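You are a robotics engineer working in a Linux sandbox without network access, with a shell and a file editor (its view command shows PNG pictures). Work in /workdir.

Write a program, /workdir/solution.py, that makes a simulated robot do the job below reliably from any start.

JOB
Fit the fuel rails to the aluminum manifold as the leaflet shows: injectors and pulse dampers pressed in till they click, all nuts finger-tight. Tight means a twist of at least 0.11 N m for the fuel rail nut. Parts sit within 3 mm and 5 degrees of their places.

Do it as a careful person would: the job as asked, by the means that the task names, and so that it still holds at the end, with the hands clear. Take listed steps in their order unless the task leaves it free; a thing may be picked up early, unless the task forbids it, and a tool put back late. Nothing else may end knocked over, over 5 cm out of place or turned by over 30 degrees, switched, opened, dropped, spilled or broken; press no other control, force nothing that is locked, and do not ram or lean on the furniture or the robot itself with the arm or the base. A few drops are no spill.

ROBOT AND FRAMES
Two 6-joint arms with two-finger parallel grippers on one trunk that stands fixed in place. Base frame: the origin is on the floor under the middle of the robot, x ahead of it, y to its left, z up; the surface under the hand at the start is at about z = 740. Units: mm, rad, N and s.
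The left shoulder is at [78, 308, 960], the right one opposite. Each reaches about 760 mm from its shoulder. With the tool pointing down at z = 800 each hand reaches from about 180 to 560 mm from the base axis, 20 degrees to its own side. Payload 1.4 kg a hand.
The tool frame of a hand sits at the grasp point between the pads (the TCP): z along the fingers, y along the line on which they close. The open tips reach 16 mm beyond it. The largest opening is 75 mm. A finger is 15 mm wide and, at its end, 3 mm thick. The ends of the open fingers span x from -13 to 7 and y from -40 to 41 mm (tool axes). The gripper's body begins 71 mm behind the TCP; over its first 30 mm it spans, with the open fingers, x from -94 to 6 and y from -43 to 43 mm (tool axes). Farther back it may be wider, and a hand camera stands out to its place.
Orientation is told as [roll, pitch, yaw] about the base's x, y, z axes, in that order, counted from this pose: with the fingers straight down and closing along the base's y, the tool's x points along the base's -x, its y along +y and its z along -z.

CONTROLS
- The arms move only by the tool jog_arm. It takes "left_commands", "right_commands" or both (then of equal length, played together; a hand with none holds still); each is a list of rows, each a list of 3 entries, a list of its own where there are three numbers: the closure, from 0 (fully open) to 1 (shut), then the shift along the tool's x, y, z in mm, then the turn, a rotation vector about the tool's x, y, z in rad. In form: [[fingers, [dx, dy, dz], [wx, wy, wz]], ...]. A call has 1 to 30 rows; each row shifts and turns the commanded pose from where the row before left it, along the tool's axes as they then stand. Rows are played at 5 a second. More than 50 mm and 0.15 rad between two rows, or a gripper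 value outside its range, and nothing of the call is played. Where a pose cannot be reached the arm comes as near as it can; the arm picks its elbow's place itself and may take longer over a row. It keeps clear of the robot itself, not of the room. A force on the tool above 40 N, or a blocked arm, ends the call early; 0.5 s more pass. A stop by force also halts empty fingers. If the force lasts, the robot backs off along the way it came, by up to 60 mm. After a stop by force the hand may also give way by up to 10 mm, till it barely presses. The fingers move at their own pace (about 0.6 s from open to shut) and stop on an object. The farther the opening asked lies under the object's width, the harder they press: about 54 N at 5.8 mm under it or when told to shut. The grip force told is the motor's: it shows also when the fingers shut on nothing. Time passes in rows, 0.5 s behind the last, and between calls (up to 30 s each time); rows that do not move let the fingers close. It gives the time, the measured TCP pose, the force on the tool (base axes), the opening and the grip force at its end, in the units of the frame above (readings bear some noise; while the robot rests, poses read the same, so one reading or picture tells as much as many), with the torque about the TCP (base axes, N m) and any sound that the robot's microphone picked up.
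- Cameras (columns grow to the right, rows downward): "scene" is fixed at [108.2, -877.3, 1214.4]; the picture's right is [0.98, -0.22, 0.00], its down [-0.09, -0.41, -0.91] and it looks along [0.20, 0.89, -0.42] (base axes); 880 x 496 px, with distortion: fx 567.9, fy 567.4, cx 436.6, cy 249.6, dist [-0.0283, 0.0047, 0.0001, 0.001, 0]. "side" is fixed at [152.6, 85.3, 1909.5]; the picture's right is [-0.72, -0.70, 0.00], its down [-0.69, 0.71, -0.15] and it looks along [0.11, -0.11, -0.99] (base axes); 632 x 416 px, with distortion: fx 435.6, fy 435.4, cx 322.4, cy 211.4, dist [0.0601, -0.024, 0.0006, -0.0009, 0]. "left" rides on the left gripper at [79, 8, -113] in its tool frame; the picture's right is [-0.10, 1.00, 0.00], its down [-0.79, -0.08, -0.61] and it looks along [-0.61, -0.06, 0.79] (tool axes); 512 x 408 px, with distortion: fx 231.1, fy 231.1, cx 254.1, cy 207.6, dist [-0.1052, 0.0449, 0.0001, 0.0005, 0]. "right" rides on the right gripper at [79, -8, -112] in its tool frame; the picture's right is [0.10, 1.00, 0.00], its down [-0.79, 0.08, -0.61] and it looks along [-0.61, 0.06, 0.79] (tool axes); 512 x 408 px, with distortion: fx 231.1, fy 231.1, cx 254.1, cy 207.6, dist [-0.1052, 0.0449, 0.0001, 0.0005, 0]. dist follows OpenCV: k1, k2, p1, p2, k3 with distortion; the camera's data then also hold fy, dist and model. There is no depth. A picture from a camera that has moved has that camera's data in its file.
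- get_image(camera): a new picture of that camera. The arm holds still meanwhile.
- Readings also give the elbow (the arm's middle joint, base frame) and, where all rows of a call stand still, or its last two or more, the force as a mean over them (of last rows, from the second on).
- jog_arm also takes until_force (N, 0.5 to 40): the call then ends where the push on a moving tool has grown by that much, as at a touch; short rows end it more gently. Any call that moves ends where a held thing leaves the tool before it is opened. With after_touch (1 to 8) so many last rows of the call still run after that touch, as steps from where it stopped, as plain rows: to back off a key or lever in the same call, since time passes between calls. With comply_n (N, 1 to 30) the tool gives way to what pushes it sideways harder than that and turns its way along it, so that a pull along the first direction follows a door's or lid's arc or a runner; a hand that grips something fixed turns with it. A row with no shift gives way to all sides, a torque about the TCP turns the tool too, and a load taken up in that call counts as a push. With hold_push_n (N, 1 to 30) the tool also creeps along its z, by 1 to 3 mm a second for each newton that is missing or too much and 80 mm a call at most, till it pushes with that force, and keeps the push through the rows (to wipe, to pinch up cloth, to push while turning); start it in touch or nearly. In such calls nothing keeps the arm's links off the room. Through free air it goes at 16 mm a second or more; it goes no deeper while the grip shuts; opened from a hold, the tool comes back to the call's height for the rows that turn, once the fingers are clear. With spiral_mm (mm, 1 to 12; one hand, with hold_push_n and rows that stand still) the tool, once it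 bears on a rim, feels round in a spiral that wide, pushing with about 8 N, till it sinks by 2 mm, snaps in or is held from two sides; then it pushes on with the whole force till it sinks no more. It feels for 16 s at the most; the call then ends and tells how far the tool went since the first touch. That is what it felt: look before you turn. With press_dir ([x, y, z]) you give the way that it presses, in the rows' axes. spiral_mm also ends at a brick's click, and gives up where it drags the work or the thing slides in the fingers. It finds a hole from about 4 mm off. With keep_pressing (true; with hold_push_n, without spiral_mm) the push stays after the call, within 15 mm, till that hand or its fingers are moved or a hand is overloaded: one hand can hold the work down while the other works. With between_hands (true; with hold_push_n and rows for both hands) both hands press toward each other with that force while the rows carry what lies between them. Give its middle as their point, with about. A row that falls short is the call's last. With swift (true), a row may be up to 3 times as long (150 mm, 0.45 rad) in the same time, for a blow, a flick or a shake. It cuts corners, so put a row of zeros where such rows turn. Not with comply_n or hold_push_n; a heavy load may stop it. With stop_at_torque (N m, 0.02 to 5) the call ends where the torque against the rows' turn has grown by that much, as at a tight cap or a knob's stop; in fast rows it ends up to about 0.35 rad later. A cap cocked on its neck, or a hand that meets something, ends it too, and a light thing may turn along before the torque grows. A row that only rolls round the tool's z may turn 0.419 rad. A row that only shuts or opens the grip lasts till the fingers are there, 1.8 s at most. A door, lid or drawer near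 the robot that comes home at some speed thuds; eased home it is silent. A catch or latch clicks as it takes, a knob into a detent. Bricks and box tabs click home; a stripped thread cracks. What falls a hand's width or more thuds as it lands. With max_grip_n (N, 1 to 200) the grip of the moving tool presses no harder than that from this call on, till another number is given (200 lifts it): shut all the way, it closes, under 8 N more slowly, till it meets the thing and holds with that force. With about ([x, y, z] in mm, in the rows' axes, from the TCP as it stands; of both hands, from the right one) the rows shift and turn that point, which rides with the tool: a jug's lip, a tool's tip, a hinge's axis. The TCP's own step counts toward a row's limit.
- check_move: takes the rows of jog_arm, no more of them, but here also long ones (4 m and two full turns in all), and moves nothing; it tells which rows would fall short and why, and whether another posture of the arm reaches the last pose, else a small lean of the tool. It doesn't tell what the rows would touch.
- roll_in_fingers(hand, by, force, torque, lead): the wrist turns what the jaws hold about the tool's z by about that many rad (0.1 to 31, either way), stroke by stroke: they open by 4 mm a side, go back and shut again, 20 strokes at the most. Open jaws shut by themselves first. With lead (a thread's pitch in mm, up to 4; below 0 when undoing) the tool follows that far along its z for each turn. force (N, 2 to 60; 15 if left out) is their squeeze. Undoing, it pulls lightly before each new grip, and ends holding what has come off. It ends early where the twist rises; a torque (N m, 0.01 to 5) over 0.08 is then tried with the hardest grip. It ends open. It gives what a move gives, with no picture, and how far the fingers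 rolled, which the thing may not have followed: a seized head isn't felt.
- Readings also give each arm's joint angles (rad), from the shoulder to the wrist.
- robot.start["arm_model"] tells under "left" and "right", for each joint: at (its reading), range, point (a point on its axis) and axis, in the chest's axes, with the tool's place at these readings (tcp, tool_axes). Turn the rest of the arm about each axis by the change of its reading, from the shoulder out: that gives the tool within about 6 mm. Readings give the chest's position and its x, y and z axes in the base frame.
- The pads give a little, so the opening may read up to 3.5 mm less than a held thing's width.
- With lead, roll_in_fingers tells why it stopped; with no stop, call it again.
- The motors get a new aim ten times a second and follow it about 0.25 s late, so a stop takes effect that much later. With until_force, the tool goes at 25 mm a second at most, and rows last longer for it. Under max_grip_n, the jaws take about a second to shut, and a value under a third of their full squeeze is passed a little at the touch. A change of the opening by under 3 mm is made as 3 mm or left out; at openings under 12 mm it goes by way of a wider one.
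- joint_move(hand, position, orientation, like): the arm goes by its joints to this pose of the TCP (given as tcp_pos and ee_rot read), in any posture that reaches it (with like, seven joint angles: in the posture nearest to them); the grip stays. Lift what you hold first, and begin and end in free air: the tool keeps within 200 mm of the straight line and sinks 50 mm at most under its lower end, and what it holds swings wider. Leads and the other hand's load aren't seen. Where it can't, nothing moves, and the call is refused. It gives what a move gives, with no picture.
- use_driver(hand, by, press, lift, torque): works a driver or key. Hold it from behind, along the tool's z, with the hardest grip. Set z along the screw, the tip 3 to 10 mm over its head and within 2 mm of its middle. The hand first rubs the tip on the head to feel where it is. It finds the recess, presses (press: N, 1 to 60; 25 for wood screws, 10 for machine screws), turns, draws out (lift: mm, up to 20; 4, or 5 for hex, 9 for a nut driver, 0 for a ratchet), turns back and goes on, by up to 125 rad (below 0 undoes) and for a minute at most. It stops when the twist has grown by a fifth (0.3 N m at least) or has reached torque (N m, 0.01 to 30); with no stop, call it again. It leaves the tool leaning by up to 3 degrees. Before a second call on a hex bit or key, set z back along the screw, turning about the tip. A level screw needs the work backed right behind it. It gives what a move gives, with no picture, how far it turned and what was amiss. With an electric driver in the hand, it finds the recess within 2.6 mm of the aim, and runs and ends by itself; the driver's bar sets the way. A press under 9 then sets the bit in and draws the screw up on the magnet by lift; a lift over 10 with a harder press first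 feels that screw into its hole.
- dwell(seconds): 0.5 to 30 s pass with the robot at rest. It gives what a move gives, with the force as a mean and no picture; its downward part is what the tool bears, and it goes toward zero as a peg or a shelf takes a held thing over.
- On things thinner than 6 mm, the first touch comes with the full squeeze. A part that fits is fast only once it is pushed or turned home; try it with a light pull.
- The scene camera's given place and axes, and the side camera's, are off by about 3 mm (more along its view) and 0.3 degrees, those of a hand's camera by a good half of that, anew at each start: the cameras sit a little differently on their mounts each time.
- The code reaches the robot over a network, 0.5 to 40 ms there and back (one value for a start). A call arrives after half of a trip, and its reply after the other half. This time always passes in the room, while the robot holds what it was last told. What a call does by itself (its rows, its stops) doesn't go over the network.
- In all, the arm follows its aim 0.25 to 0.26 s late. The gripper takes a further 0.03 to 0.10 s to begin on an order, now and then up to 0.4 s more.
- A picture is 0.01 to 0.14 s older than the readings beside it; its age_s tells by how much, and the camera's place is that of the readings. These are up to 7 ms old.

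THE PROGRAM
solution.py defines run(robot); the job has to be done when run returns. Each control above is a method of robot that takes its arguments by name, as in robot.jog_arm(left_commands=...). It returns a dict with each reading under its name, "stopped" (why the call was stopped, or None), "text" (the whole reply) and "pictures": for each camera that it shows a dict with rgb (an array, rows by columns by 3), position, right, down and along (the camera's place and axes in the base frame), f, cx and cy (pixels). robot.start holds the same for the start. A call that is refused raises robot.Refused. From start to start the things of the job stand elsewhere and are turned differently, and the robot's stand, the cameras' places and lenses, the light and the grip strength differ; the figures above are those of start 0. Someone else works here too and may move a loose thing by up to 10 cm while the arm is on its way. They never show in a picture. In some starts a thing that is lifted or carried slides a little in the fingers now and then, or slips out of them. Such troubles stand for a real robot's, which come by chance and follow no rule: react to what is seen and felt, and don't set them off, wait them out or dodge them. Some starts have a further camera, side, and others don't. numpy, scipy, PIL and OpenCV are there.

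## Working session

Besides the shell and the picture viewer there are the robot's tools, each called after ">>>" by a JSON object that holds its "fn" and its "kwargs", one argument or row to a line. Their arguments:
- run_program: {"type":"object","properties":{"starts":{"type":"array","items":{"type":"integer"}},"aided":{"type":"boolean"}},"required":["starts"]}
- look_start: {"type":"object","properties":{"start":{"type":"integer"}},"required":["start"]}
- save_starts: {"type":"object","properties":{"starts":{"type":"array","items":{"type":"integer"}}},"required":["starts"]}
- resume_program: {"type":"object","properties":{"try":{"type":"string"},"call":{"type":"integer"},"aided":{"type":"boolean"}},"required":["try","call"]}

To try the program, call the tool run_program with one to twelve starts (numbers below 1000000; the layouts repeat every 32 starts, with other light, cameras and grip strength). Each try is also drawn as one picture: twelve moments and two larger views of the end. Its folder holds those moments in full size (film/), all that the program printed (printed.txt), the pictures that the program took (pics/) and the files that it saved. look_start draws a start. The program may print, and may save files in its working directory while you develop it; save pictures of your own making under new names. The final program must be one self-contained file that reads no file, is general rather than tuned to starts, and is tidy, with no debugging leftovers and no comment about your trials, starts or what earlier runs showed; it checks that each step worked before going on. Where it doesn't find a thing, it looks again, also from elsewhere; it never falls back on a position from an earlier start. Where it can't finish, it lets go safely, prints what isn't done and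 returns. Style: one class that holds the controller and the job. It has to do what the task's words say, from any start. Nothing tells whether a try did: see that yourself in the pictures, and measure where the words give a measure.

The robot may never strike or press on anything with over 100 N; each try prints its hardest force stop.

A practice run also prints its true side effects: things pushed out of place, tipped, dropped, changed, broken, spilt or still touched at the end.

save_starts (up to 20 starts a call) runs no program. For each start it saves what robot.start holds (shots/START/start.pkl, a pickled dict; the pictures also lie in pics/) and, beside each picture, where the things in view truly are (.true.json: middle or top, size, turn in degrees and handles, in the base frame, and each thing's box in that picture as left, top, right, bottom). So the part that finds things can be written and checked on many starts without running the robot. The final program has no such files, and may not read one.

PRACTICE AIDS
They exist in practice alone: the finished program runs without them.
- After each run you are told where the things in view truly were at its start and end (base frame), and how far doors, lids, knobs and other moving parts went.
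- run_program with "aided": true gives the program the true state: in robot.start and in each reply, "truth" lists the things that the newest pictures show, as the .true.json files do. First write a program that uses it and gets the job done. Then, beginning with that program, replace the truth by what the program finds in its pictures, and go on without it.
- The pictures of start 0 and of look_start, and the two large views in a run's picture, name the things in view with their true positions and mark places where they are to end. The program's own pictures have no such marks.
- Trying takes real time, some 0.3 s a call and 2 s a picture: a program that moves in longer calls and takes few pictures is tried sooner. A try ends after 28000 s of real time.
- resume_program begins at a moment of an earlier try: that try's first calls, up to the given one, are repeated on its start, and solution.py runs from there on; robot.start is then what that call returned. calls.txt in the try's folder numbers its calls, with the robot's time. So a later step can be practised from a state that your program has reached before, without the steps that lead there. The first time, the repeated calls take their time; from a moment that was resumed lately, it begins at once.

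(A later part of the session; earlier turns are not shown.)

```bash
cd /workdir && cat src/h_hand.py
```

```text
    # ----- Handling -----

    def stations(self, part):
        """The sites where a part can be set down to be taken anew."""
        kind, scene = part.kind, self.scene(without=[part])
        cells = bench_cells(self.bench, 15, 10.0)
        room = np.minimum(clearance(cells, scene, 180), bench_margin(self.bench, cells) - 15) - kind.shape.radius
        out = np.linalg.norm(cells[:, None, :2] - [shoulder(side)[:2] for side in SIDES.values()], axis=2)
        merit = np.minimum(room, 45) / 15 - np.abs(out.min(1) - 350) / 80 + 1.5 * (out.max(1) < 560)
        merit += np.minimum(bench_margin(self.bench, cells), 110) / 25
        merit = np.where((room > 16) & (cells[:, 0] > 225), merit, -np.inf)
        sites = []
        for _ in range(3 if kind.name == "rail" else 9):
            if np.isinf(merit.max()):
                break
            spot = cells[merit.argmax()]
            merit[np.linalg.norm(cells - spot, axis=1) < 75] = -np.inf
            for rest in kind.rests:
                for yaw in SPINS[:1 if kind.round and abs(rest.up[2]) > 0.9 else None:2]:
                    T = yaw @ swing(rest.up, Z)
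                    tipped = [set_down(kind, turn(rest.tilt * axis) @ T, (*spot[:2], BENCH))
                              for axis in SPINS[::2, :3, 0] if rest.tilt and abs(axis @ T[:3, 2]) < 0.1]
                    sites.append(site(set_down(kind, T, (*spot[:2], BENCH)), toll=rest.toll, tipped=tipped))
        for T in self.sockets(kind) if kind.name == "injector" else ():
            if clearance(apply(T, [(0, 0, 30)]), scene, 30)[0] > 10:
                sites += [site(T @ yaw, COLLAR, 1.0, RACK) for yaw in SPINS[::2]]
        return sites

    def depth_of(self, part):
        """How far a loose part has to be lifted to be out of the hole that it stands in."""
        point = apply(part.pose, part.kind.shape.corners)
        point = point[point[:, 2].argmin()]
        return max(max(self.levels_at(point, 0)) - point[2], 0.0)

    def plan(self, part, seat, arm=None, leeway=None):
        """The cost and the holds that bring a part to a seat, from where it lies or from the hand of an arm.

        With leeway, makeshift grasps are tried too, and the hand may give up that much of its margin.
        """
        sites = [site(part.pose, self.depth_of(part), shunned=part.shunned),
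                 site(self.manifold @ seat.place, seat.depth, anchor=seat, shunned=seat.shunned)]
        scene, more, held = self.scene(without=[part]), [], None
        if arm:
            held = int(arm is self.arms[1])
            more = [Record(tools=[arm.grasp], widths=[arm.opening], demerits=[0.0], plays=[min(PLAY, WIDEST - arm.opening)])]
        elif leeway is not None:
            more = makeshift_grasps(self.arms, part, sites[0].depth, scene, self.random)
        cost, holds = plan_moves(self.arms, part.kind, sites, scene, more, held, leeway or 0)
        if cost > (5 if arm else 9):
            cost, holds = plan_moves(self.arms, part.kind, sites + self.stations(part), scene, more, held, leeway or 0)
        return cost, holds

    def confirm(self, part, views):
        """Refines a resting part's pose from near pictures, and gives the small move that it made."""
        kind, T, scene = part.kind, part.pose, self.scene(without=[part])
        found = fit(views[:1], kind.shape, T, resting_prior(T), scene, (10, 7, 5, 3, 2, 2), most=300)
        if len(views) > 1:
            found = fit(views, kind.shape, found.pose, stiffness([6, 6, 3], [0.025, 0.025, 0.3]), scene, (5, 4, 3, 2, 2), T, 300)
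        merit = found.score * paint_shown(views[0], kind, found.pose, scene)[1]
        old, new = apply(T, kind.shape.middle), apply(found.pose, kind.shape.middle)
        log("   confirm", kind.name, round(merit, 2), np.array(found.scores), new - old)
        DEBUG.append((views[-1], kind, found))
        if merit < 0.33 and not (self.doubt(part, views[0]) and part.kind is kind and
                                 clearance(apply(part.pose, kind.spots), [(kind.shape, found.pose)]).max() < 1):
            raise Mishap("the part isn't where it was")
        twist = swing(T[:3, 2], found.pose[:3, 2]) if kind.round else found.pose @ inverse(T)
        yaw = 0 if kind.round and abs(T[2, 2]) > 0.9 else turn_of(twist)[2]
        move = shift(new - old) @ turn(yaw * Z, old)
        part.pose = move @ T
        return move

    def measure_grasp(self, arm, view, doubt=1.0):
        """Finds how the held part sits in the fingers; gives whether it is seen."""
        kind, tool = arm.held.kind, view.pose @ inverse(true_mount(arm))
        T = tool @ inverse(arm.grasp if doubt > 1 else arm.first_grasp)
        spread = np.array([2.5 * doubt, 0.7, 2.5 * doubt, 0.03, 0.1 * doubt, 0.03])
        prior = stiffness(spread[:3], spread[3:], tool[:3, :3])
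        own = T[:3, 2] if kind.name == "injector" else T[:3, 0] * (kind.name == "rail")
        turns = np.linalg.inv(prior[3:, 3:]) + np.outer(own, own) * (0.1 * doubt) ** 2
        prior[3:, 3:] = np.linalg.inv(turns)
        prior, best = pivoted(prior, tool[:3, 3] - T[:3, 3]), None
        for attempt in range(8):
            step = self.random.normal(0, 1.5 * spread) * (attempt > 0)
            guess = tool @ shift(step[:3]) @ turn(step[3:]) @ inverse(arm.grasp)
            found = fit([view], kind.shape, guess, prior, self.scene(), (8, 5, 3, 2, 2), mean=T, most=300)
            best = found if best is None or found.score > best.score else best
            if best.score > 0.55:
                break
        change = inverse(arm.grasp) @ inverse(best.pose) @ tool
        log("   grasp", attempt, round(best.score, 2), round(best.count), change[:3, 3], turn_of(change) * 57)
        DEBUG.append((view, kind, best))
        seen = best.score > 0.3 or best.score > 0.15 and np.linalg.norm(difference(best.pose, T) * [1, 1, 1, 30, 30, 30]) < 2
        if seen:
            arm.grasp = inverse(best.pose) @ tool
            if np.linalg.norm(difference(best.pose, T) * [1, 1, 1, 50, 50, 50]) > 3:
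                arm.first_grasp = arm.grasp
        return seen

    def face(self, part, hold):
        """Brings the hand before a part that it is to take, as far open as there is room for.

        Gives the picture from there and, where that is taken from low down, one from higher up before it.
        """
        arm, scene = hold.arm, self.scene(without=[part])
        angles = readings_for(arm, hold.pose @ hold.grasp @ np.array([shift(0, 0, -back) for back in (0, 15, STAND_OFF)]))
        plays = [play for play in (18, 15, 12, hold.play) if hold.play <= play <= max(WIDEST - hold.width, hold.play)]
        rooms = [room_for(arm, angles, scene, hold.width + play, horizon=4).min() for play in plays]
        hold.play = next(play for play, room in zip(plays, rooms) if not room < rooms[-1] - 0.2)
        arm.closure = max(1 - (hold.width + hold.play) / WIDEST, 0.0)
        tool, views = hold.pose @ hold.grasp @ shift(0, 0, -STAND_OFF), []
        higher = readings_for(arm, shift(0, 0, 60) @ tool)
        if (not part.seat and unit((tool @ arm.mount)[:3, 3] - apply(part.pose, part.kind.shape.middle))[2] < 0.55
                and slack(arm, higher) > 0 and self.room(arm, higher, scene) > 3):
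            self.go(arm, higher)
            views.append(self.look(arm))
        self.go(arm, angles[-1])
        return views + [self.look(arm)]

    def close_on(self, part, hold, target):
        """Comes in to the target and shuts the fingers on the part."""
        arm, way = hold.arm, target[:3, 2]
        arm.way_out = lambda: self.let_go(hold)
        self.glide(arm, self.settle(arm, target @ shift(0, 0, 7 - STAND_OFF), -7 * way, 1.5) @ target, speed=0.25)
        if np.linalg.norm((inverse(target) @ self.tool(arm))[:3, 3] * [1, 0.7, 0.5]) > 1.2:
            self.settle(arm, target, -8 * way, 1.1, tries=2)
        miss, part.worth = (inverse(target) @ self.tool(arm))[:3, 3], 0.1
        if miss[2] < -6:
            log("   blocked", miss)
            raise Mishap("the fingers don't get round the part")
        self.grip(arm, 0, max_grip_n=14 if part.kind.name == "nut" else 200)
        log("   shut", round(arm.opening, 1), round(hold.width, 1), round(hold.play), miss)
        if not -5 < arm.opening - hold.width < 2.5:
            raise Mishap("the fingers didn't meet the part as they should")
        arm.held, arm.grasp, part.worth = part, hold.grasp @ shift(miss[0], 0, miss[2]), 0.5

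    def take(self, part, hold):
        """Picks a part up as planned."""
        arm, target = hold.arm, hold.pose @ hold.grasp
        part.shunned.append((arm, target))
        views = [view for view in self.face(part, hold)
                 if shown(view, apply(part.pose, part.kind.spots), self.scene(without=[part])).mean() > 0.2]
        if views:
            target = self.confirm(part, views) @ target
        self.close_on(part, hold, target)
        arm.source, arm.taken_at, arm.first_grasp, arm.tries, arm.way_out = hold, self.tool(arm), arm.grasp, 0, None
        self.glide(arm, shift(0, 0, hold.site.depth + HOVER) @ self.tool(arm))
        if part.kind.name == "nut":
            self.grip(arm, 0, max_grip_n=200)
        self.measure_grasp(arm, self.look(arm))

    def doubt(self, part, view):
        """Gives whether a picture shows a listed part anew; if it doesn't, the part has to be looked for."""
        part.worth = 0.1
        self.notice(view)
        shown_anew = part.worth > 0.1
        if not shown_anew and self.listed(part):
            self.inspect(part)
        return shown_anew

    def let_go(self, hold):
        """Opens the fingers and draws them back."""
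        arm, tool = hold.arm, self.tool(hold.arm)
        if arm.held:
            arm.held.pose, arm.held = tool @ inverse(arm.grasp), None
        arm.way_out = None
        self.grip(arm, hold.width + hold.play)
        self.glide(arm, tool @ shift(0, 0, -STAND_OFF))

    def put_back(self, arm):
        """Returns the held part to where it was taken."""
        part, hold = arm.held, arm.source
        self.go(arm, readings_for(arm, shift(0, 0, hold.site.depth + HOVER) @ arm.taken_at))
        self.settle(arm, shift(0, 0, hold.site.depth + 3) @ arm.taken_at, 6 * Z)
        self.glide(arm, arm.taken_at, speed=0.15)
        self.let_go(hold)
        self.doubt(part, self.look(arm))

    def lose(self, arm):
        """Notes that a part has left the fingers: it may be in the seat under it, else it has to be looked for."""
        part, arm.held = arm.held, None
        part.pose = self.tool(arm) @ inverse(arm.grasp)
        for seat in self.seats[part.kind.name]:
            if not (part.seat or seat.part) and np.hypot(*(self.manifold @ seat.place - part.pose)[:2, 3]) < 15:
                self.occupy(seat, part)
        if not part.seat:
            self.leads.append(apply(part.pose, part.kind.shape.middle))
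            self.forget(part)

    def anchor_seen(self, view, anchor):
        """How the picture shows the manifold or the board that a site belongs to moved from its listed pose."""
        if anchor is None:
            return np.eye(4)
        shape, T = next(((board.shape, T) for board, T in self.boards if board is anchor), (MANIFOLD, self.manifold))
        scene = [thing for thing in self.scene() if thing[0] is not shape] + self.loads()
        tilt = 0.01 if shape is MANIFOLD else 0.003
        found = fit([view], shape, T, stiffness([4, 4, 2], [tilt, tilt, 0.01]), scene, (8, 5, 3, 2, 2), most=900)
        if found.score < 0.45:
            wider = fit([view], shape, T, stiffness([15, 15, 2], [tilt, tilt, 0.06]), scene, (24, 16, 10, 6, 4, 3, 2, 2))
            found = max(found, wider, key=lambda found: found.score)
        log("   anchor", round(found.score, 2), round(found.count), difference(found.pose, T) * [1, 1, 1, 57, 57, 57])
        DEBUG.append((view, Record(shape=shape, name="anchor"), found))
        if found.score < (0.35 if shape is MANIFOLD else 0.2):
            if found.count < 25:
                return np.eye(4)
            self.remedy = self.seek_manifold if shape is MANIFOLD else self.survey
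            raise Mishap("the place for the part isn't where it was")
        if found.score > 0.45 and np.linalg.norm(difference(found.pose, T) * [1, 1, 0, 0, 0, 120]) > 6:
            if shape is MANIFOLD:
                self.move_manifold(found.pose)
            self.boards = [(board, levelled(found.pose) if board is anchor else U) for board, U in self.boards]
            raise Mishap("the place for the part has moved")
        return found.pose @ inverse(T)

    def look_aside(self, arm):
        """A picture of what an arm holds by the other hand, across the first one's line of sight; or None."""
        other, kind, tool = self.other(arm), arm.held.kind, self.tool(arm)
        T = tool @ inverse(arm.grasp)
        options = self.viewpoints(other, T[:3, 3], (170, 260), 2500, lowest=60)[:150]
        if not len(options):
            return None
        eyes, spots = (true_frames(other, options)[:, 6] @ other.mount)[:, :3, 3], apply(T, kind.spots[:30])
        scene = self.scene() + self.shapes_of(arm)
        shares = [(cast(eye, unit(spots - eye), scene)[0] > np.linalg.norm(spots - eye, axis=1)).mean() for eye in eyes]
        across = np.cross(unit(eyes - T[:3, 3]), unit((tool @ arm.mount - T)[:3, 3]))
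        merits = np.linalg.norm(across, axis=1) * np.sqrt(shares) / np.linalg.norm(eyes - T[:3, 3], axis=1)
        view = self.look(other) if self.attempt(self.travel, other, options[merits.argmax()]) else None
        log("   aside", len(options), unit(eyes[merits.argmax()] - T[:3, 3]), round(merits.max() * 200, 2), round(shares[merits.argmax()], 2))
        self.park(other)
        return view

    def measure_depth(self, arm, tool, way, view):
        """Finds from a side view how far along a line of sight the held part sits; gives whether it is seen."""
        kind, T, scene, fits = arm.held.kind, tool @ inverse(arm.grasp), self.scene(), []
        prior = stiffness([1.2, 1.2, 2], 0.02, swing(Z, way)[:3, :3])
        for depth in range(-8, 9, 2):
            found = fit([view], kind.shape, shift(depth * way) @ T, prior, scene, (3, 2, 2), most=200)
            depth, painted = way @ (found.pose - T)[:3, 3], paint_shown(view, kind, found.pose, scene)[1]
            fits.append((found.score * np.sqrt(found.count) * painted * np.exp(-(depth / 12) ** 2), depth))
        merit, depth = max(fits)
        log("   depth", round(merit, 2), round(depth, 1))
        if merit > 0.5:
            arm.grasp = arm.first_grasp = inverse(shift((depth + 0.4) * way) @ T) @ tool
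        return merit > 0.5

    def sight(self, hold):
        """Measures the held part and its site in one picture; gives the pose that the part is to take.

        A picture tells least along its line of sight. Where that matters, the other hand takes a second one.
        """
        arm, anchor = hold.arm, hold.site.anchor
        view = self.look(arm)
        move = self.anchor_seen(view, anchor)
< truncated lines 254-433 >
...anchor, self.clicks
        seat.shunned.append((arm, hold.pose @ arm.grasp))
        if part.kind.name == "nut":
            self.start_nut(hold)
        else:
            place = self.hover(hold)
            self.lower(hold, place, 2.0 if part.kind.name == "injector" else -1.5)
            if part.kind.name == "spacer" and self.offset(arm, place)[2] > seat.depth - 12:
                raise Mishap("the spacer doesn't go down")
            if part.kind.name == "rail":
                self.push_rail_down(arm, place)
            if part.kind.name == "damper" and self.clicks == clicks:
                self.click_in(arm, place)
            seat.done = part.kind.name == "damper" or part.kind.name == "injector" and self.clicks > clicks
        arm.held = None
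        self.occupy(seat, part)
        self.let_go(hold)

    def leave(self, hold):
        """Sets the held part down at a station."""
        part, place = hold.arm.held, self.hover(hold)
        self.lower(hold, place)
        self.let_go(hold)
        part.pose, part.shunned, part.seen_from = hold.site.pose if hold.tipped else place, [], []
        part.support = {guise(part.kind, part.pose): SURE / 2}
        if hold.tipped:
            self.doubt(part, self.look(hold.arm))

    def occupy(self, seat, part):
        part.pose, part.seat, seat.part, seat.shunned = self.manifold @ seat.place, seat, part, []

    def vacate(self, seat):
        """Notes that a part has left its seat, and where to look for it."""
        self.forget(seat.part)
        self.leads.append(seat.part.pose[:3, 3])
        seat.part, seat.shunned = None, []

    # ----- Checking and pressing home -----

    def sight_seated(self, seat, view):
        """Finds how the part of a seat stands, and gives how the picture shows the manifold moved."""
        part, kind, move = seat.part, seat.part.kind, self.anchor_seen(view, seat)
        place, scene = move @ self.manifold @ seat.place, self.scene(without=[part])
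        tilt, twist = 0.01 if kind.name == "nut" else 0.04, 0.6 * (kind.name == "injector")
        prior = stiffness([0.8, 0.8, 1.5 if twist else 3], [tilt, tilt, 0.01 + twist / 2])
        found = max((fit([view], kind.pinched, place @ shift(0, 0, height) @ spin(2, yaw), prior, scene, (5, 4, 3, 2, 2), most=400)
                     for height in seat.heights for yaw in np.unique(np.linspace(-twist, twist, 7))), key=lambda found: found.score)
        share, painted = paint_shown(view, kind, found.pose, scene)
        off = inverse(place) @ found.pose
        log("   seated", kind.name, np.array([found.score, share, painted]), difference(found.pose, place) * [1, 1, 1, 57, 57, 57])
        DEBUG.append((view, Record(shape=kind.pinched, name=kind.name), found))
        if share > 0.1 and painted * (0.3 + found.score) < 0.2:
            self.vacate(seat)
            raise Mishap(f"the {kind.name} isn't in its place")
        height = off[2, 3]
        if kind.name == "nut":  # its turns tell its height better than a picture, which shows it rather low
            height = np.clip((part.pose - self.manifold @ seat.place)[2, 3], height - 1, height + 4)
        part.pose = (self.manifold @ seat.place @ shift(0, 0, np.clip(height, seat.heights[0], seat.heights[-1]))
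                     @ spin(2, heading(off[:3, 0]) * bool(twist)))
        return move

    def finish(self, seat):
        """Looks at a part that was put into its seat, and presses it home unless it is there."""
        part, place, name = seat.part, self.manifold @ seat.place, seat.part.kind.name

        def demerit(ways):
            if name == "injector":
                return 5 * np.abs(ways @ self.manifold[:3, 0]) + 2 * (1 - ways[:, 2])
            return 6 * np.abs(ways[:, 2] - 0.6)

        view = self.look_at(part, apply(place, (6, 0, 45) if name == "injector" else part.kind.shape.middle),
                            (200, 250) if name == "rail" else (140, 190), demerit,
                            sorted(self.arms, key=lambda arm: np.linalg.norm(arm.tool[:3, 3] - place[:3, 3])))
        if not view:
            raise Mishap(f"the {name} can't be seen in its place")
        self.sight_seated(seat, view)
        if not (name == "spacer" or name == "rail" and (part.pose - place)[2, 3] < 2.5):
            self.press_home(seat)
        seat.done, part.pose = True, place

    def press_home(self, seat):
        """Takes a part that stands loosely in its seat anew, turns it the right way and presses it in."""
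        part, kind, place = seat.part, seat.part.kind, self.manifold @ seat.place
        sites = [site(part.pose), site(place, anchor=seat, shunned=seat.shunned, width=ACROSS_PLUG * (kind.name == "injector"))]
        holds = plan_moves(self.arms, kind, sites, self.scene(without=[part]))[1]
        if not holds:
            part.seat, seat.part = None, None
            raise Mishap(f"the {kind.name} can't be pressed as it stands")
        hold, arm = holds[0], holds[0].arm
        log("PRESS", tell(hold))
        seat.shunned.append((arm, holds[1].pose @ hold.grasp))
        move = self.anchor_seen(self.face(part, hold)[-1], seat)
        self.close_on(part, hold, move @ hold.pose @ hold.grasp)
        for _ in range(3 * (kind.name == "injector")):
            here = self.tool(arm)
            error = heading((inverse(move @ place) @ here @ inverse(arm.grasp))[:3, 0])
            log("   yaw", np.degrees(error).round(1))
            if abs(error) > 0.012:
                self.glide(arm, *[turn(-share * error * Z, apply(here @ inverse(arm.grasp), 0 * Z)) @ here for share in (0.5, 1)])
        (self.push_rail_down if kind.name == "rail" else self.click_in)(arm, move @ place)
        seat.done, arm.held = True, None
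        self.let_go(hold)

    # ----- Tightening -----

    def stroke_of(self, arm, place, grasp, scene):
        """The widest turn of the hand about a nut's axis: the heading that it starts from, its width and its strain."""
        free, angles = free_to_turn(arm, place @ spin(2, np.radians(np.arange(0, 360, 5))) @ grasp, scene)
        runs = [list(rows) for able, rows in itertools.groupby(range(144), lambda k: free[k % 72]) if able]
        rows = np.array(max(runs, key=len, default=[0]))
        steps = min(len(rows) - 1, 36)
        steps -= steps % 12 if steps >= 12 else 0
        strains = np.convolve(np.nan_to_num(strain(arm, angles[rows % 72])), np.ones(steps + 1) / (steps + 1), "valid")
        return np.radians(5 * rows[strains.argmin() + steps]), np.radians(5 * steps), strains.min()

    def plan_strokes(self, seat):
        """The best way to turn the nut of a seat."""
        place = self.manifold @ seat.place @ shift(0, 0, seat.heights[0])
        scene, ways = self.scene(without=[seat.part]), []
        for arm, grasp in itertools.product(self.arms, TURNING_GRASPS):
            start, width, demerit = self.stroke_of(arm, place, grasp, scene)
            demerit += 0.5 * np.arccos(-grasp[2, 2]) + sum(np.exp(-((grasp - T)[:3, :3] ** 2).sum() / 0.05)
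                                                           for other, T in seat.shunned if other is arm)
            if width > 0.6:
                ways.append((demerit + 3 / width, Record(arm=arm, grasp=grasp, start=start, width=width)))
        if not ways:
            raise Mishap("no hand can turn the nut")
        return min(ways, key=lambda way: way[0])[1]

    def tighten(self, seat):
        """Runs a nut down its stud, stroke by stroke, till it is so tight that the fingers ride up its corners."""
        way, nut = self.plan_strokes(seat), seat.part
        arm, move, turned, higher = way.arm, np.eye(4), np.inf, 0.0
        log("STROKES", arm.name, np.degrees([way.start, way.width, np.arcsin(way.grasp[2, 0])]))
        seat.shunned.append((arm, way.grasp))

        def at(yaw, up=0.0):
            return shift(0, 0, higher + up) @ move @ nut.pose @ spin(2, yaw) @ way.grasp

        def left():
            return nut.pose[2, 3] - BENCH - TAB_TOP

        def back_off():
            self.grip(arm, NUT_GAP, max_grip_n=200)
            self.glide(arm, shift(0, 0, 22) @ self.tool(arm))

        def stroke():
            """Turns the nut as far as the hand can or till the fingers ride up, and swings the open fingers back."""
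            openings, drop = [arm.opening], min(way.width * PITCH / (2 * np.pi), left())
            yaws = np.linspace(way.start, way.start - way.width, int(np.ceil(way.width / 0.36)) + 1)
            for leg in [yaws[1:]] if left() > 1.5 else yaws[1:, None]:
                self.glide(arm, *[at(yaw, -drop * (way.start - yaw) / way.width) for yaw in leg], speed=0.8,
                           push=3.0 * (left() > 6.5))
                openings.append(arm.opening)
                if left() <= 1.5 and arm.opening > min(openings) + 0.55:
                    seat.firm += 1
                    break
            log("   stroke", round(left(), 1), round(higher, 1), miss, np.array(openings), arm.moment[2], seat.firm)
            nut.pose = shift(0, 0, -drop) @ nut.pose
            if seat.firm < 2:
                self.grip(arm, NUT_GAP)
                self.glide(arm, *[at(yaw) for yaw in yaws[yaws > leg[-1]][::-1]], speed=1.0)
                self.learn_lag(arm, readings_for(arm, at(way.start - 0.2)))

        arm.closure = 1 - NUT_GAP / WIDEST
        self.go(arm, readings_for(arm, at(way.start, 22)))
        arm.way_out = back_off
        for _ in range(int(70 / max(way.width, 1.0))):
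            if turned > 10:
                move, turned = self.sight_seated(seat, self.look(arm)), 0.0
            if np.linalg.norm((at(way.start) - self.tool(arm))[:3, 3]) > 1.8:
                self.settle(arm, at(way.start), 4 * Z, 1.2)
            miss = (at(way.start) - self.tool(arm))[:3, 3]
            if np.linalg.norm(miss) > 6:
                raise Mishap("the fingers don't get round the nut")
            self.grip(arm, 0, max_grip_n=NUT_GRIP)
            if 10 < arm.opening < 17:
                on_flange = arm.opening > 15.05
                stroke()
                higher, turned = np.clip(higher + (0.8 if on_flange else -0.1), -1, 3), turned + way.width
            elif arm.opening < 10 and higher > -1:
                higher = max(higher - 2, -2)
                self.grip(arm, NUT_GAP)
            else:
                log("   opening", arm.opening, miss)
                raise Mishap("the fingers didn't meet the nut as they should")
            if seat.firm >= 2:
                break
        arm.way_out = None
        back_off()
        self.sight_seated(seat, self.look(arm))
        if seat.firm < 2 or left() > 2:
            seat.firm = 0
            raise Mishap("the nut isn't tight")
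        seat.done = True

    # ----- The steps of the leaflet -----

    def is_behind(self, part):
        x, y, _ = apply(inverse(self.manifold) @ part.pose, part.kind.shape.middle)
        return x > 84 and abs(y) < 200

    def fetch(self, kind, seat):
        """Picks up the part that is best brought to a seat; first those to which fitted parts would bar the way."""
        self.examine(kind.paint)
        if self.leads or not self.loose(kind):
            self.search(kind)
            self.examine(kind.paint)
        behind = [part for part in self.loose(kind) if self.is_behind(part)]
        for parts, leeway in [(behind, None), (behind, 2.0), (self.loose(kind), None), (self.loose(kind), 2.0 + seat.misses)]:
            plans = [(self.plan(part, seat, leeway=leeway), part) for part in parts]
            plans = [(cost + 3 * len(part.shunned), holds, part) for (cost, holds), part in plans if holds]
            if plans:
                cost, holds, part = min(plans, key=lambda plan: plan[0])
                log("PLAN", kind.name, np.array([plan[0] for plan in plans]), " | ".join(map(tell, holds)))
                if len(part.shunned) >= 4:
                    self.forget(part)
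                    raise Mishap("the part can't be picked up")
                return self.take(part, holds[0])
        seat.misses += 1
        for part in self.loose(kind):
            self.inspect(part)
        if seat.misses % 3 == 2 and not self.leads:
            self.search(kind)
        raise Mishap("no part is within reach")

    def deliver(self, arm, seat):
        """Brings the held part to its seat, or to the next station on its way there."""
        cost, holds = self.plan(arm.held, seat, arm)
        log("PLAN", round(cost, 1), " | ".join(map(tell, holds)))
        arm.tries += 1
        if not holds or arm.tries > 3:
            self.put_back(arm)
        elif len(holds) == 1:
            self.install(holds[0])
        else:
            self.leave(holds[0])

    def fill(self, kind, seat):
        """Works at a seat till it is done, going on from wherever a mishap leaves things."""
        for _ in range(30):
            if self.reply["clock"] > PATIENCE:
                raise Mishap("time is up")
            if seat.misses > 6:
                break
            arm = next((arm for arm in self.arms if arm.held), None)
            if self.remedy:
                self.remedy = None if self.attempt(self.remedy) else self.remedy
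            elif arm:
                self.attempt(self.deliver, arm, seat)
            elif seat.part:
                self.attempt(self.tighten if kind.name == "nut" else self.finish, seat)
            else:
                self.attempt(self.fetch, kind, seat)
            if seat.done:
                log("DONE", kind.name)
                return
        raise Mishap(self.trouble)

    def get_bearings(self):
        """Finds the manifold, learns the arms' errors by it, and finds all else on the bench."""
        views = self.fixed_views(fresh=False)
        for arm in self.arms:
            self.fit_mount(arm)
        if not self.find_manifold(views):
            self.seek_manifold()
        self.fixtures = [(wedge(420), self.manifold @ shift(140, 0, 0))]
        for arm in self.arms:
            views += self.calibrate(arm)[::2]
            if len(arm.sightings) < 4:
                raise Mishap("the manifold isn't seen from the hands")
        self.find_leaflet(views)
        self.survey()

    def assemble(self):
        self.get_bearings()
        HOOK[0](self, "bearings")
        for name, row in self.seats.items():
            for seat in row:
                self.fill(self.kinds[name], seat)
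            HOOK[0](self, name)

    def run(self):
        """Does the job as far as it can be done, and ends with the hands empty and clear."""
        if not self.attempt(self.assemble):
            left = {name: sum(not seat.done for seat in row) for name, row in self.seats.items()}
            print(f"Not done ({self.trouble}):", ", ".join(f"{count} x {name}" for name, count in left.items() if count))
        for arm in self.arms:
            if arm.held:
                self.attempt(self.put_back, arm)
            self.attempt(self.park, arm)


def run(robot):
    Job(robot).run()
```

```bash
cd /workdir && sed -n 252,436p src/h_hand.py
```

```text
        view = self.look(arm)
        move = self.anchor_seen(view, anchor)
        if not (self.measure_grasp(arm, view) or self.measure_grasp(arm, view, 2.5)):
            raise Mishap("the part isn't seen in the fingers")
        hold.blind = unit((self.tool(arm) @ inverse(arm.grasp) - view.pose)[:3, 3])
        HOOK[1](self, hold, move, [view])
        if hold.site.depth and (arm.tries > 1 or arm.held.kind.name == "nut" and hold.blind[2] > -0.6):
            aside = self.look_aside(arm)
            if aside:
                aside.pose = move @ inverse(self.anchor_seen(aside, anchor)) @ aside.pose
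                aside.own = aside.own[:3] + [(shape, inverse(aside.pose) @ T) for shape, T in self.shapes_of(arm)]
                if self.measure_depth(arm, view.pose @ inverse(true_mount(arm)), hold.blind, aside):
                    hold.blind = 0.01 * hold.blind
                HOOK[1](self, hold, move, [view, aside])
        return move @ hold.pose

    def offset(self, arm, place):
        """How far the held part's foot stands from a place."""
        return (self.tool(arm) @ inverse(arm.grasp) - place)[:3, 3]

    def rise(self, arm, place, height):
        """Lifts the hand straight up till its part would be so high over a place."""
        self.glide(arm, shift(0, 0, max(height - self.offset(arm, place)[2], 1)) @ self.tool(arm))

    def withdraw(self, hold, place):
        """Lifts the held part off its site after a mishap; one that sticks there is let go."""
        arm, depth = hold.arm, hold.site.depth
        for _ in range(2):
            if arm.held and self.attempt(self.rise, arm, place, depth + HOVER) and self.offset(arm, place)[2] > depth + 3:
                return
        if arm.held:
            self.lose(arm)
        self.let_go(hold)

    def hover(self, hold):
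        """Carries the held part to just above its site, and gives the pose that it is to take there."""
        arm = hold.arm
        self.go(arm, readings_for(arm, shift(0, 0, hold.site.depth + HOVER) @ hold.pose @ arm.grasp))
        place = self.sight(hold)
        angles = readings_for(arm, place @ arm.grasp)
        if slack(arm, angles) < -0.02 or room_for(arm, angles, self.scene(), arm.opening) < (-3 if hold.site.depth else -7):
            log("   askew", slack(arm, angles))
            raise Mishap("the part sits too far askew in the fingers")
        arm.way_out = lambda: self.withdraw(hold, place)
        return place

    def seek(self, hold, place, low, is_in, reach, tries):
        """Sets the held part on the mouth of its site, each time where that most likely is, till it is found in.

        It is let down to the height low. Reach is how near it has to come.
        """
        arm, depth, touches, errors = hold.arm, hold.site.depth, [], [0 * Z]
        sight = hold.blind
        for _ in range(tries):
            step = likeliest(sight, touches, reach, 0.7 + 0.2 * arm.tries) - np.clip(np.mean(errors, axis=0), -3, 3)
            aim = shift(step) @ place @ arm.grasp
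            aim = self.settle(arm, shift(0, 0, depth + 3) @ aim, 6 * Z, 0.7, inverse(arm.grasp)[:3, 3]) @ aim
            for _ in range(2):
                self.glide(arm, shift(0, 0, low) @ aim, speed=0.1)
                if self.offset(arm, place)[2] < depth + 2:
                    break
            touches.append(self.offset(arm, place) * [1, 1, 0])
            errors.append(touches[-1] - step)
            A = np.array([unit(sight * [1, 1, 0]), np.cross(Z, unit(sight * [1, 1, 0])), Z])
            log("   peck", len(touches), round(sight[2], 2), A @ step, A @ self.offset(arm, place) - depth * Z, arm.force)
            if is_in(aim):
                log("   IN", arm.held.kind.name, len(touches), A @ self.offset(arm, place) - depth * Z)
                return
            self.rise(arm, place, depth + 7)
        raise Mishap("the part doesn't go into its place")

    def wriggle(self, arm, goal, down, aside):
        """Bears down on the held part and urges it round in a circle, so that its chamfers can guide it.

        A rail is also rocked about the line of its tabs.
        """
        foot, ways = inverse(arm.grasp)[:3, 3], np.vstack([np.zeros(3), SPINS[::3, :3, 0], SPINS[:6:3, :3, 0], np.zeros((2, 3))])
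        rock = 0.05 * ways[:, 1] * (arm.held.kind.name == "rail")
        goals = [goal @ inverse(arm.grasp) @ turn(angle * X, np.array([0, -24, 29.6])) @ arm.grasp for angle in rock]
        self.bear(arm, goals, aside * ways - down * Z, foot)

    def lower(self, hold, place, bottom=-1.5):
        """Feels the held part into the mouth of its site and lets it down as far as it goes freely."""
        arm, depth = hold.arm, hold.site.depth
        inside = depth - (6.5 if arm.held.kind.name == "rail" else 3.5 if arm.held.kind.name == "damper" else 5)

        def is_in(aim):
            if inside - 0.5 < self.offset(arm, place)[2] < depth - 1.5:
                self.glide(arm, shift(0, 0, inside - 6.5) @ aim, speed=0.1)
                log("      deeper", self.offset(arm, place) - depth * Z, arm.force)
            for aside in (2.5, 4.0) if arm.held.kind.name != "injector" else ():
                if self.offset(arm, place)[2] > inside - 0.5 and np.hypot(*self.offset(arm, place)[:2]) < 4:
                    self.wriggle(arm, shift(0, 0, depth - 3) @ aim, 5, aside)
                    log("      wriggle", self.offset(arm, place) - depth * Z, arm.force)
            off = self.offset(arm, place)
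            return off[2] < inside and np.hypot(*off[:2]) < 6

        if depth:
            self.seek(hold, place, inside - 3, is_in, 1.6, 3 + 2 * arm.tries)
        here = self.tool(arm) if depth else place @ arm.grasp
        for height in (24, 11, bottom) if depth > 30 else (bottom,):
            self.glide(arm, shift(0, 0, height + (place @ arm.grasp - here)[2, 3]) @ here, speed=0.15)
            if self.offset(arm, place)[2] > height + 4:
                break
        log("   down", difference(self.tool(arm) @ inverse(arm.grasp), place) * [1, 1, 1, 57, 57, 57], arm.force)

    def press(self, arm, place, most):
        """Pushes the held part down, harder and harder till it clicks, and eases off; gives how high it stayed."""
        here, foot, clicks = self.tool(arm), inverse(arm.grasp)[:3, 3], self.clicks
        for low in np.arange(0, most, 8.0):
            self.bear(arm, [here] * 4, np.outer(low + np.array([3, 6, 8, 8]), -Z), foot)
            height = self.offset(arm, place)[2]
            log("   press", low + 8, round(height, 1), difference(self.tool(arm), here) * [1, 1, 1, 57, 57, 57], arm.force)
            if self.clicks > clicks:
                break
        self.bear(arm, [here] * 4, np.outer([0.6 * low, 0.3 * low, 1, 1], -Z), foot)
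        return height

    def holds_fast(self, arm):
        """Whether the held part withstands a light pull."""
        here, foot = self.tool(arm), inverse(arm.grasp)[:3, 3]
        self.bear(arm, [here] * 5, np.outer([2, 4, 6, 6, 6], Z), foot)
        risen = (self.tool(arm) - here)[2, 3]
        self.glide(arm, here, speed=0.15)
        log("   pull", risen)
        return risen < 4.5

    def click_in(self, arm, place):
        """Presses the held injector or damper in till it clicks."""
        clicks = self.clicks
        try:
            self.press(arm, place, 32)
        except Mishap:
            if not arm.held:
                raise
        if self.clicks == clicks and not (self.offset(arm, place)[2] < 3 and self.holds_fast(arm)):
            raise Mishap("the part doesn't click")

    def push_rail_down(self, arm, place):
        """Presses the cups of the held rail onto the injectors."""
        for allowed in (-0.5, 1.5, 3.0):
            if self.press(arm, place, 16) < allowed:
                return
            self.wriggle(arm, self.tool(arm), 9, 4)
            log("      wriggle", self.offset(arm, place), arm.force)
        raise Mishap("the rail doesn't sit on the injectors")

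    def screw(self, arm, angle):
        """Turns the held nut clockwise about its axis, bearing down on it."""
        here = self.tool(arm)
        centre = apply(here @ inverse(arm.grasp), 0 * Z)
        self.glide(arm, *[turn(-yaw * Z, centre) @ here for yaw in np.linspace(0, angle, 8)[1:]], speed=0.6, push=4.0)

    def start_nut(self, hold):
        """Sets a nut on the tip of its stud and turns it till the thread has caught it."""
        arm, place, depth = hold.arm, self.manifold @ hold.site.anchor.place, hold.site.depth
        start, width, _ = self.stroke_of(arm, place, arm.grasp, self.scene())
        log("RANGE", np.degrees([start, width]))
        if width < 0.5:
            raise Mishap("the nut can't be turned in this grasp")

        def is_in(aim):
            self.screw(arm, 0.5)
            slid = self.offset(arm, place)[2] < -5.5
            log("      screwed", self.offset(arm, place))
            if self.holds_fast(arm):
                return True
            if slid:
                self.rise(arm, place, depth + HOVER)
                arm.grasp = arm.first_grasp = turn(np.pi * X, arm.held.kind.shape.middle) @ arm.grasp
                arm.way_out = None
                raise Mishap("the nut is upside down")
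            return False

        hold.pose = place @ spin(2, start)
        self.seek(hold, self.hover(hold), depth - 4.3, is_in, 1.0, 4)
        if width > 0.9:
            self.screw(arm, width - 0.7)

    def install(self, hold):
        """Puts the held part into its seat. An injector is only stood there, a nut only started."""
        arm, part, seat, clicks = hold.arm, hold.arm.held, hold.site.anchor, self.clicks
        seat.shunned.append((arm, hold.pose @ arm.grasp))
        if part.kind.name == "nut":
            self.start_nut(hold)
```

```bash
cd /workdir && sed -n 1,330p src/g_job.py
```

```text
# ---------------------------------------------------------------------------
# The controller and the job
# ---------------------------------------------------------------------------

SAFE_HEIGHT = 105.0
PATIENCE = 6000.0  # seconds after which the job is given up
NUT_GRIP = 32.0  # with this squeeze the fingers ride up a nut's corners at about 0.3 N m
GAZE = unit([-0.33, 0.0, 0.94])
FINEST = np.array([0.0004, 0.0005, 0.0006, 0.001, 0.0015, 0.004])


def in_reach_steps(start, poses):
    """The poses, with others put between wherever a step is too long for one row."""
    steps = [start]
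    for T in poses:
        last, step = steps[-1], difference(T, steps[-1])
        count = int(max(np.linalg.norm(step[:3]) / 49, np.linalg.norm(step[3:]) / 0.148)) + 1
        steps += [nudged(last, step * k / count) for k in range(1, count + 1)]
    return steps[1:]


class Mishap(Exception):
    """A step that didn't go as planned."""


class Job:
    """Drives both arms and does the steps of the leaflet."""

    def __init__(self, robot):
        self.robot = robot
        self.random = np.random.default_rng(0)
        self.arms = [Record(name=name, side=side, mount=usual_mount(side), errors=USUAL_ERRORS.copy(),
                            expected=USUAL_ERRORS.copy(), mount_spread=ARM_SPREAD[24:], sightings=[], closure=0.0,
                            droop=np.zeros(6), friction=DEAD_BAND.copy(), held=None, tries=0, way_out=None,
                            doubt=45.0)
                     for name, side in SIDES.items()]
        self.kinds = part_kinds()
        self.seats = seats()
        self.manifold = None
        self.bench = None
        self.fixtures = []
        self.boards = []
        self.parts = []
        self.leads = []
        self.clicks = 0
        self.trouble = None
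        self.remedy = None
        self.read(robot.start)
        for arm in self.arms:
            arm.command = arm.tool
            arm.bias = view_of(robot.start["pictures"][arm.name]).pose[:3, 3] - (arm.tool @ arm.mount)[:3, 3]

    # ----- Moving -----

    def read(self, reply):
        self.reply = reply
        self.clicks += any(word in reply["text"].partition("heard:")[2] for word in ("snap", "click"))
        for arm in self.arms:
            if arm.name + "_tcp_pos" in reply:
                axes = Rotation.from_euler("xyz", reply[arm.name + "_ee_rot"]).as_matrix()
                arm.tool = pose(axes, reply[arm.name + "_tcp_pos"]) @ FINGERS_DOWN
                arm.angles = backward(arm.side, arm.tool)
                arm.force = np.array(reply[arm.name + "_force"])
                arm.moment = np.array(reply[arm.name + "_moment"])
                arm.opening = reply[arm.name + "_gripper_width"]

    def pull(self, arm):
        return np.nan_to_num(np.tanh((backward(arm.side, arm.command) - arm.angles) / 0.002))

    def posture(self, arm):
        return true_frames(arm, arm.angles, self.pull(arm))

    def tool(self, arm):
        return self.posture(arm)[6]

    def play(self, arm, commands, **options):
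        """Plays commanded poses as rows."""
        while len(commands):
            rows, commands = [], in_reach_steps(arm.command, commands)
            for T in commands[:30]:
                step = inverse(arm.command) @ T
                move, twist = step[:3, 3].round(1), turn_of(step).round(4)
                rows.append([arm.closure, move.tolist(), twist.tolist()])
                arm.command = arm.command @ shift(move) @ turn(twist)
            commands = commands[30:]
            self.read(self.robot.jog_arm(**{arm.name + "_commands": rows}, **options))
            short = [float(mm) for mm in re.findall(r"short by ([\d.]+) mm", self.reply["text"])]
            stopped = self.reply["stopped"] or max(short, default=0) > 1.5 and "out of reach"
            if stopped or short:
                self.anchor(arm)
            if arm.held and (arm.opening < 3 or stopped and "left the tool" in stopped):
                self.lose(arm)
                raise Mishap("the part has left the fingers")
            if stopped:
                raise Mishap(stopped)

    def anchor(self, arm):
        """Makes the commanded pose known again."""
        T = arm.tool
        try:
            self.read(self.robot.joint_move(hand=arm.name, position=T[:3, 3].tolist(), orientation=Rotation.from_matrix(
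                (T @ FINGERS_DOWN)[:3, :3]).as_euler("xyz").tolist()))
        except self.robot.Refused:
            self.read(self.robot.dwell(seconds=0.5))
        arm.command = T

    def follow(self, arm, path, speed=1.0, rest=1, push=0.0, **options):
        """Runs along joint readings with eased ends, leading the joints by their friction and their delay.

        With push, the tool bears down on what it touches with that force.
        """
        path = np.vstack([arm.angles, path])
        effort = np.maximum(np.linalg.norm(np.diff(forward(arm.side, path)[:, :3, 3], axis=0), axis=1) / 44,
                            np.linalg.norm(np.diff(path, axis=0), axis=1) / 0.15)
        along = np.r_[0, np.cumsum(effort + 1e-9)]
        count = int(along[-1] / speed) + 1
        while True:
            pace = np.minimum(np.minimum(np.arange(1, count + 1), np.arange(count, 0, -1)), 3.0)
            share = np.r_[0, np.cumsum(pace) / pace.sum(), np.ones(rest)]
            angles = np.stack([np.interp(share * along[-1], along, column) for column in path.T], 1)
            steps, ways = np.diff(angles, axis=0), [np.zeros(6)]
            for step in steps:
                ways.append(np.where(np.abs(step) > 1e-4, np.sign(step), ways[-1]))
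            chain = frames(arm.side, angles[1:])
            lead = joint_lag(arm, angles[1:], np.array(ways[1:]), torques(chain, chain[:, 6, :3, 3], -push * Z))
            ahead = np.vstack([steps[1:], np.zeros(6)])
            lead += 5 * JOINT_DELAY * np.sign(steps) * np.minimum(np.abs(steps), np.abs(ahead)) * (steps * ahead > 0)
            commands = forward(arm.side, angles[1:] + lead)
            if len(in_reach_steps(commands[0], commands[1:])) < len(commands):
                break
            count += 1 + count // 12
        arm.ways = ways[-1]
        self.play(arm, commands, **options)

    def learn_lag(self, arm, before):
        """After a move through free air, takes what the joints trail by as their droop and friction."""
        trail = np.nan_to_num(backward(arm.side, arm.command) - arm.angles)
        miss = np.clip(trail - joint_lag(arm, arm.angles, arm.ways), -0.008, 0.008)
        miss *= (arm.angles - before) * arm.ways > 0.0015
        arm.droop = arm.droop + 0.15 * miss
        arm.friction = np.clip(arm.friction + 0.07 * arm.ways * miss, 0.3 * DEAD_BAND, 2 * DEAD_BAND)

    def readings_along(self, arm, targets):
        """Joint readings along straight lines from the tool's true pose through the targets."""
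        poses = [self.tool(arm)]
        for target in targets:
            start, step = poses[-1], difference(target, poses[-1])
            count = int(np.linalg.norm(step[:3]) / 8 + np.linalg.norm(step[3:]) / 0.05) + 1
            poses += [nudged(start, step * k / count) for k in range(1, count + 1)]
        angles = readings_for(arm, np.array(poses))
        still = np.abs(angles - angles[0]).max(0) < FINEST
        return np.where(still, arm.angles, arm.angles + angles[1:] - angles[0]
                        + arm.errors[18:24] * (self.pull(arm) - np.sign(angles[-1] - angles[-2])))

    def glide(self, arm, *targets, speed=0.3, rest=1, **options):
        """Moves the tool along straight lines through these poses."""
        path = self.readings_along(arm, targets)
        if (slack(arm, path) < -0.025).any():
            raise Mishap("out of reach")
        self.follow(arm, path, speed, rest, **options)

    def settle(self, arm, target, back, tolerance=0.7, point=(0, 0, 0), tries=3):
        """Comes to a pose through free air from a step back, again and again till a point of the tool is near enough.

        Gives the shift by which the aim has to be led there.
        """
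        aim = np.zeros(3)
        for attempt in range(tries):
            self.glide(arm, shift(aim + back) @ target, shift(aim) @ target)
            self.learn_lag(arm, readings_for(arm, shift(aim + back) @ target))
            miss = apply(target, point) - apply(self.tool(arm), point)
            if np.linalg.norm(miss) > 25:
                raise Mishap("the hand is held back")
            if np.linalg.norm(miss - 0.7 * unit(back) * (unit(back) @ miss)) < tolerance * (1 + 0.15 * attempt):
                break
            aim = np.clip(aim + 0.45 * miss, -3, 3)
        log("      settle", attempt + 1, miss)
        return shift(aim)

    def bear(self, arm, goals, forces, point=(0, 0, 0), **options):
        """Row by row, commands the tool to stand at the goals and push with the forces at one of its points."""
        angles = readings_for(arm, np.array(goals))
        chain = frames(arm.side, angles)
        load = torques(chain, chain[:, 6, :3] @ np.r_[point, 1], np.array(forces, float)[:, None])
        commands = forward(arm.side, angles + arm.errors[12:18] * load + joint_lag(arm, angles, 0.0, load))
        self.play(arm, commands, **options)

    def grip(self, arm, opening, **options):
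        arm.closure = float(np.clip(1 - opening / WIDEST, 0, 1))
        self.play(arm, [arm.command] * 2, **options)

    def scene(self, arm=None, without=()):
        """All that stands about, for an arm that has to keep clear of it."""
        things = [(TRUNK, np.eye(4)), *self.fixtures] + [(MANIFOLD, self.manifold)] * (self.manifold is not None)
        things += [(board.shape, T) for board, T in self.boards]
        things += [(part.kind.shape, part.pose) for part in self.parts
                   if not any(part is other for other in (*without, *(a.held for a in self.arms)))]
        if arm:
            other = self.other(arm)
            things += self.shapes_of(other) + [(HAND_GUARD, self.tool(other)), *self.loads()] * bool(other.held)
        return things

    def other(self, arm):
        return self.arms[arm is self.arms[0]]

    def shapes_of(self, arm):
        chain = self.posture(arm)
        return hand_scene(chain[6], arm.opening) + [(shape, chain[k]) for k, shape in LINK_SHAPES]

    def room(self, arm, angles, scene):
        """The least clearance of an arm, with what it holds, in each of these postures."""
        load = np.zeros((0, 4))
        if arm.held:
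            balls = arm.held.kind.balls
            load = np.c_[apply(inverse(arm.grasp), balls[:, :3]), balls[:, 3]]
        return room_for(arm, angles, scene, max(arm.opening, WIDEST * (1 - arm.closure)), load)

    def route(self, arm, goal, care):
        """A path of joint readings to the goal that keeps clear of everything, or None; care scales the margins."""
        scene, start = self.scene(arm), arm.angles
        wanted = min(care * (arm.doubt + 10), 28)
        ends = np.minimum(self.room(arm, np.array([start, goal]), scene) - 1, wanted)
        points = forward(arm.side, np.array([start, goal]))[:, :3, 3]
        inland = min(*bench_margin(self.bench, points) - 10, 70) if arm.held else None

        def leg(a, b):
            return np.linspace(a, b, int(np.abs((b - a) * [500, 500, 400, 240, 180, 100]).sum() / 22) + 2)[1:]

        def clear(a, b):
            path = leg(a, b)
            spots = forward(arm.side, path)[:, :3, 3]
            apart = np.linalg.norm(spots[:, None] - points, axis=2)
            apart = care * (apart + 60 * np.linalg.norm(path[:, None] - [start, goal], axis=2))
            high = spots[:, 2] >= np.minimum((points[:, 2] - 12 + 0.5 * apart).min(1), BENCH + SAFE_HEIGHT)
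            if inland is not None and bench_margin(self.bench, spots).min() < inland:
                return False
            return high.all() and (self.room(arm, path, scene) >= np.minimum((ends + 0.12 * apart).min(1), wanted)).all()

        def lifted(angles):
            T = forward(arm.side, angles)
            inward = unit((shoulder(arm.side) - T[:3, 3]) * [1, 1, 0]) * np.sign(angles[1])
            tries = backward(arm.side, np.array([shift(up * Z + back * inward) @ T for up in (70, 150) for back in (0, 50)]))
            return list(tries[slack(arm, tries) > 0])

        nodes = [start, goal, *lifted(start), *lifted(goal)]
        known = {}
        for _ in range(3):
            apart = np.linalg.norm((np.array(nodes)[:, None] - nodes) * [2, 2, 2, 1, 1, 1], axis=2) + 0.3
            while True:
                for (i, j), free in known.items():
                    apart[i, j] = apart[j, i] = apart[i, j] if free else 0
                before = dijkstra(apart, indices=1, return_predecessors=True)[1]
                if before[0] < 0:
                    break
                order = [0]
                while order[-1] != 1:
                    order.append(before[order[-1]])
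                for i, j in zip(order, order[1:]):
                    if not known.setdefault((i, j), (i, j) in known or clear(nodes[i], nodes[j])):
                        break
                else:
                    return np.vstack([leg(nodes[i], nodes[j]) for i, j in zip(order, order[1:])])
            for low, high, spread, count in ((-0.1, 1.1, 0.35, 5), (0, 0, 0.15, 2), (1, 1, 0.15, 2)):
                tries = start + self.random.uniform(low, high, (60, 1)) * (goal - start)
                tries += spread * self.random.normal(-np.eye(6)[1], 1, (60, 6))
                tries = tries[slack(arm, tries) > 0]
                if len(tries):
                    nodes += list(tries[np.argsort(-self.room(arm, tries, scene), kind="stable")[:count]])
        return None

    def travel(self, arm, goal):
        """Goes to joint readings through free air."""
        if slack(arm, goal) < -0.05:
            raise Mishap("out of reach")
        path = next((path for path in (self.route(arm, goal, care) for care in (1, 0.5, 0.2)) if path is not None), None)
        if path is None:
            log("no route", arm.name, arm.angles, goal, self.room(arm, np.array([arm.angles, goal]), self.scene(arm)))
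            raise Mishap("no clear way")
        self.follow(arm, path, rest=2)
        self.learn_lag(arm, path[max(len(path) - 4, 0)])

    def park(self, arm):
        goal = np.array([0.9 * arm.side, -0.1, 0.35, -0.5, 0, 0])
        if np.abs(arm.angles - goal).max() > 0.1:
            self.travel(arm, goal)

    def go(self, arm, goal):
        """Travels to joint readings, with the other arm out of the way."""
        self.park(self.other(arm))
        self.travel(arm, goal)

    def attempt(self, step, *arguments):
        """Does a step and gives whether it worked; after a mishap the hands back off from their work."""
        try:
            step(*arguments)
            return True
        except (Mishap, self.robot.Refused) as mishap:
            log("MISHAP", step.__name__, mishap)
            self.trouble = mishap
        for arm in self.arms:
            way_out, arm.way_out = arm.way_out, None
            if way_out:
                self.attempt(way_out)
        return False

    # ----- Looking -----

    def look(self, arm):
        """A picture from the hand, placed by what is known of the arm's errors."""
        for _ in range(4):
            view = view_of(self.robot.get_image(camera=arm.name)["pictures"][arm.name])
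            drift = view.pose[:3, 3] - (arm.tool @ usual_mount(arm.side))[:3, 3] - arm.bias
            if np.linalg.norm(drift) < 0.7:
                arm.bias += 0.3 * drift
                break
            log("   drift", drift)
            self.play(arm, [arm.command])
        view.arm, view.angles, view.pull = arm, arm.angles, self.pull(arm)
        view.wood = wood_tint(view)
        view.opening = arm.opening
        self.placed(view)
        view.own = [(shape, inverse(view.pose) @ T) for shape, T in
                    hand_scene(self.tool(arm), arm.opening) + self.shapes_of(self.other(arm))]
        keep(view)
        return view

    def placed(self, view):
        view.pose = true_frames(view.arm, view.angles, view.pull)[6] @ true_mount(view.arm)
```

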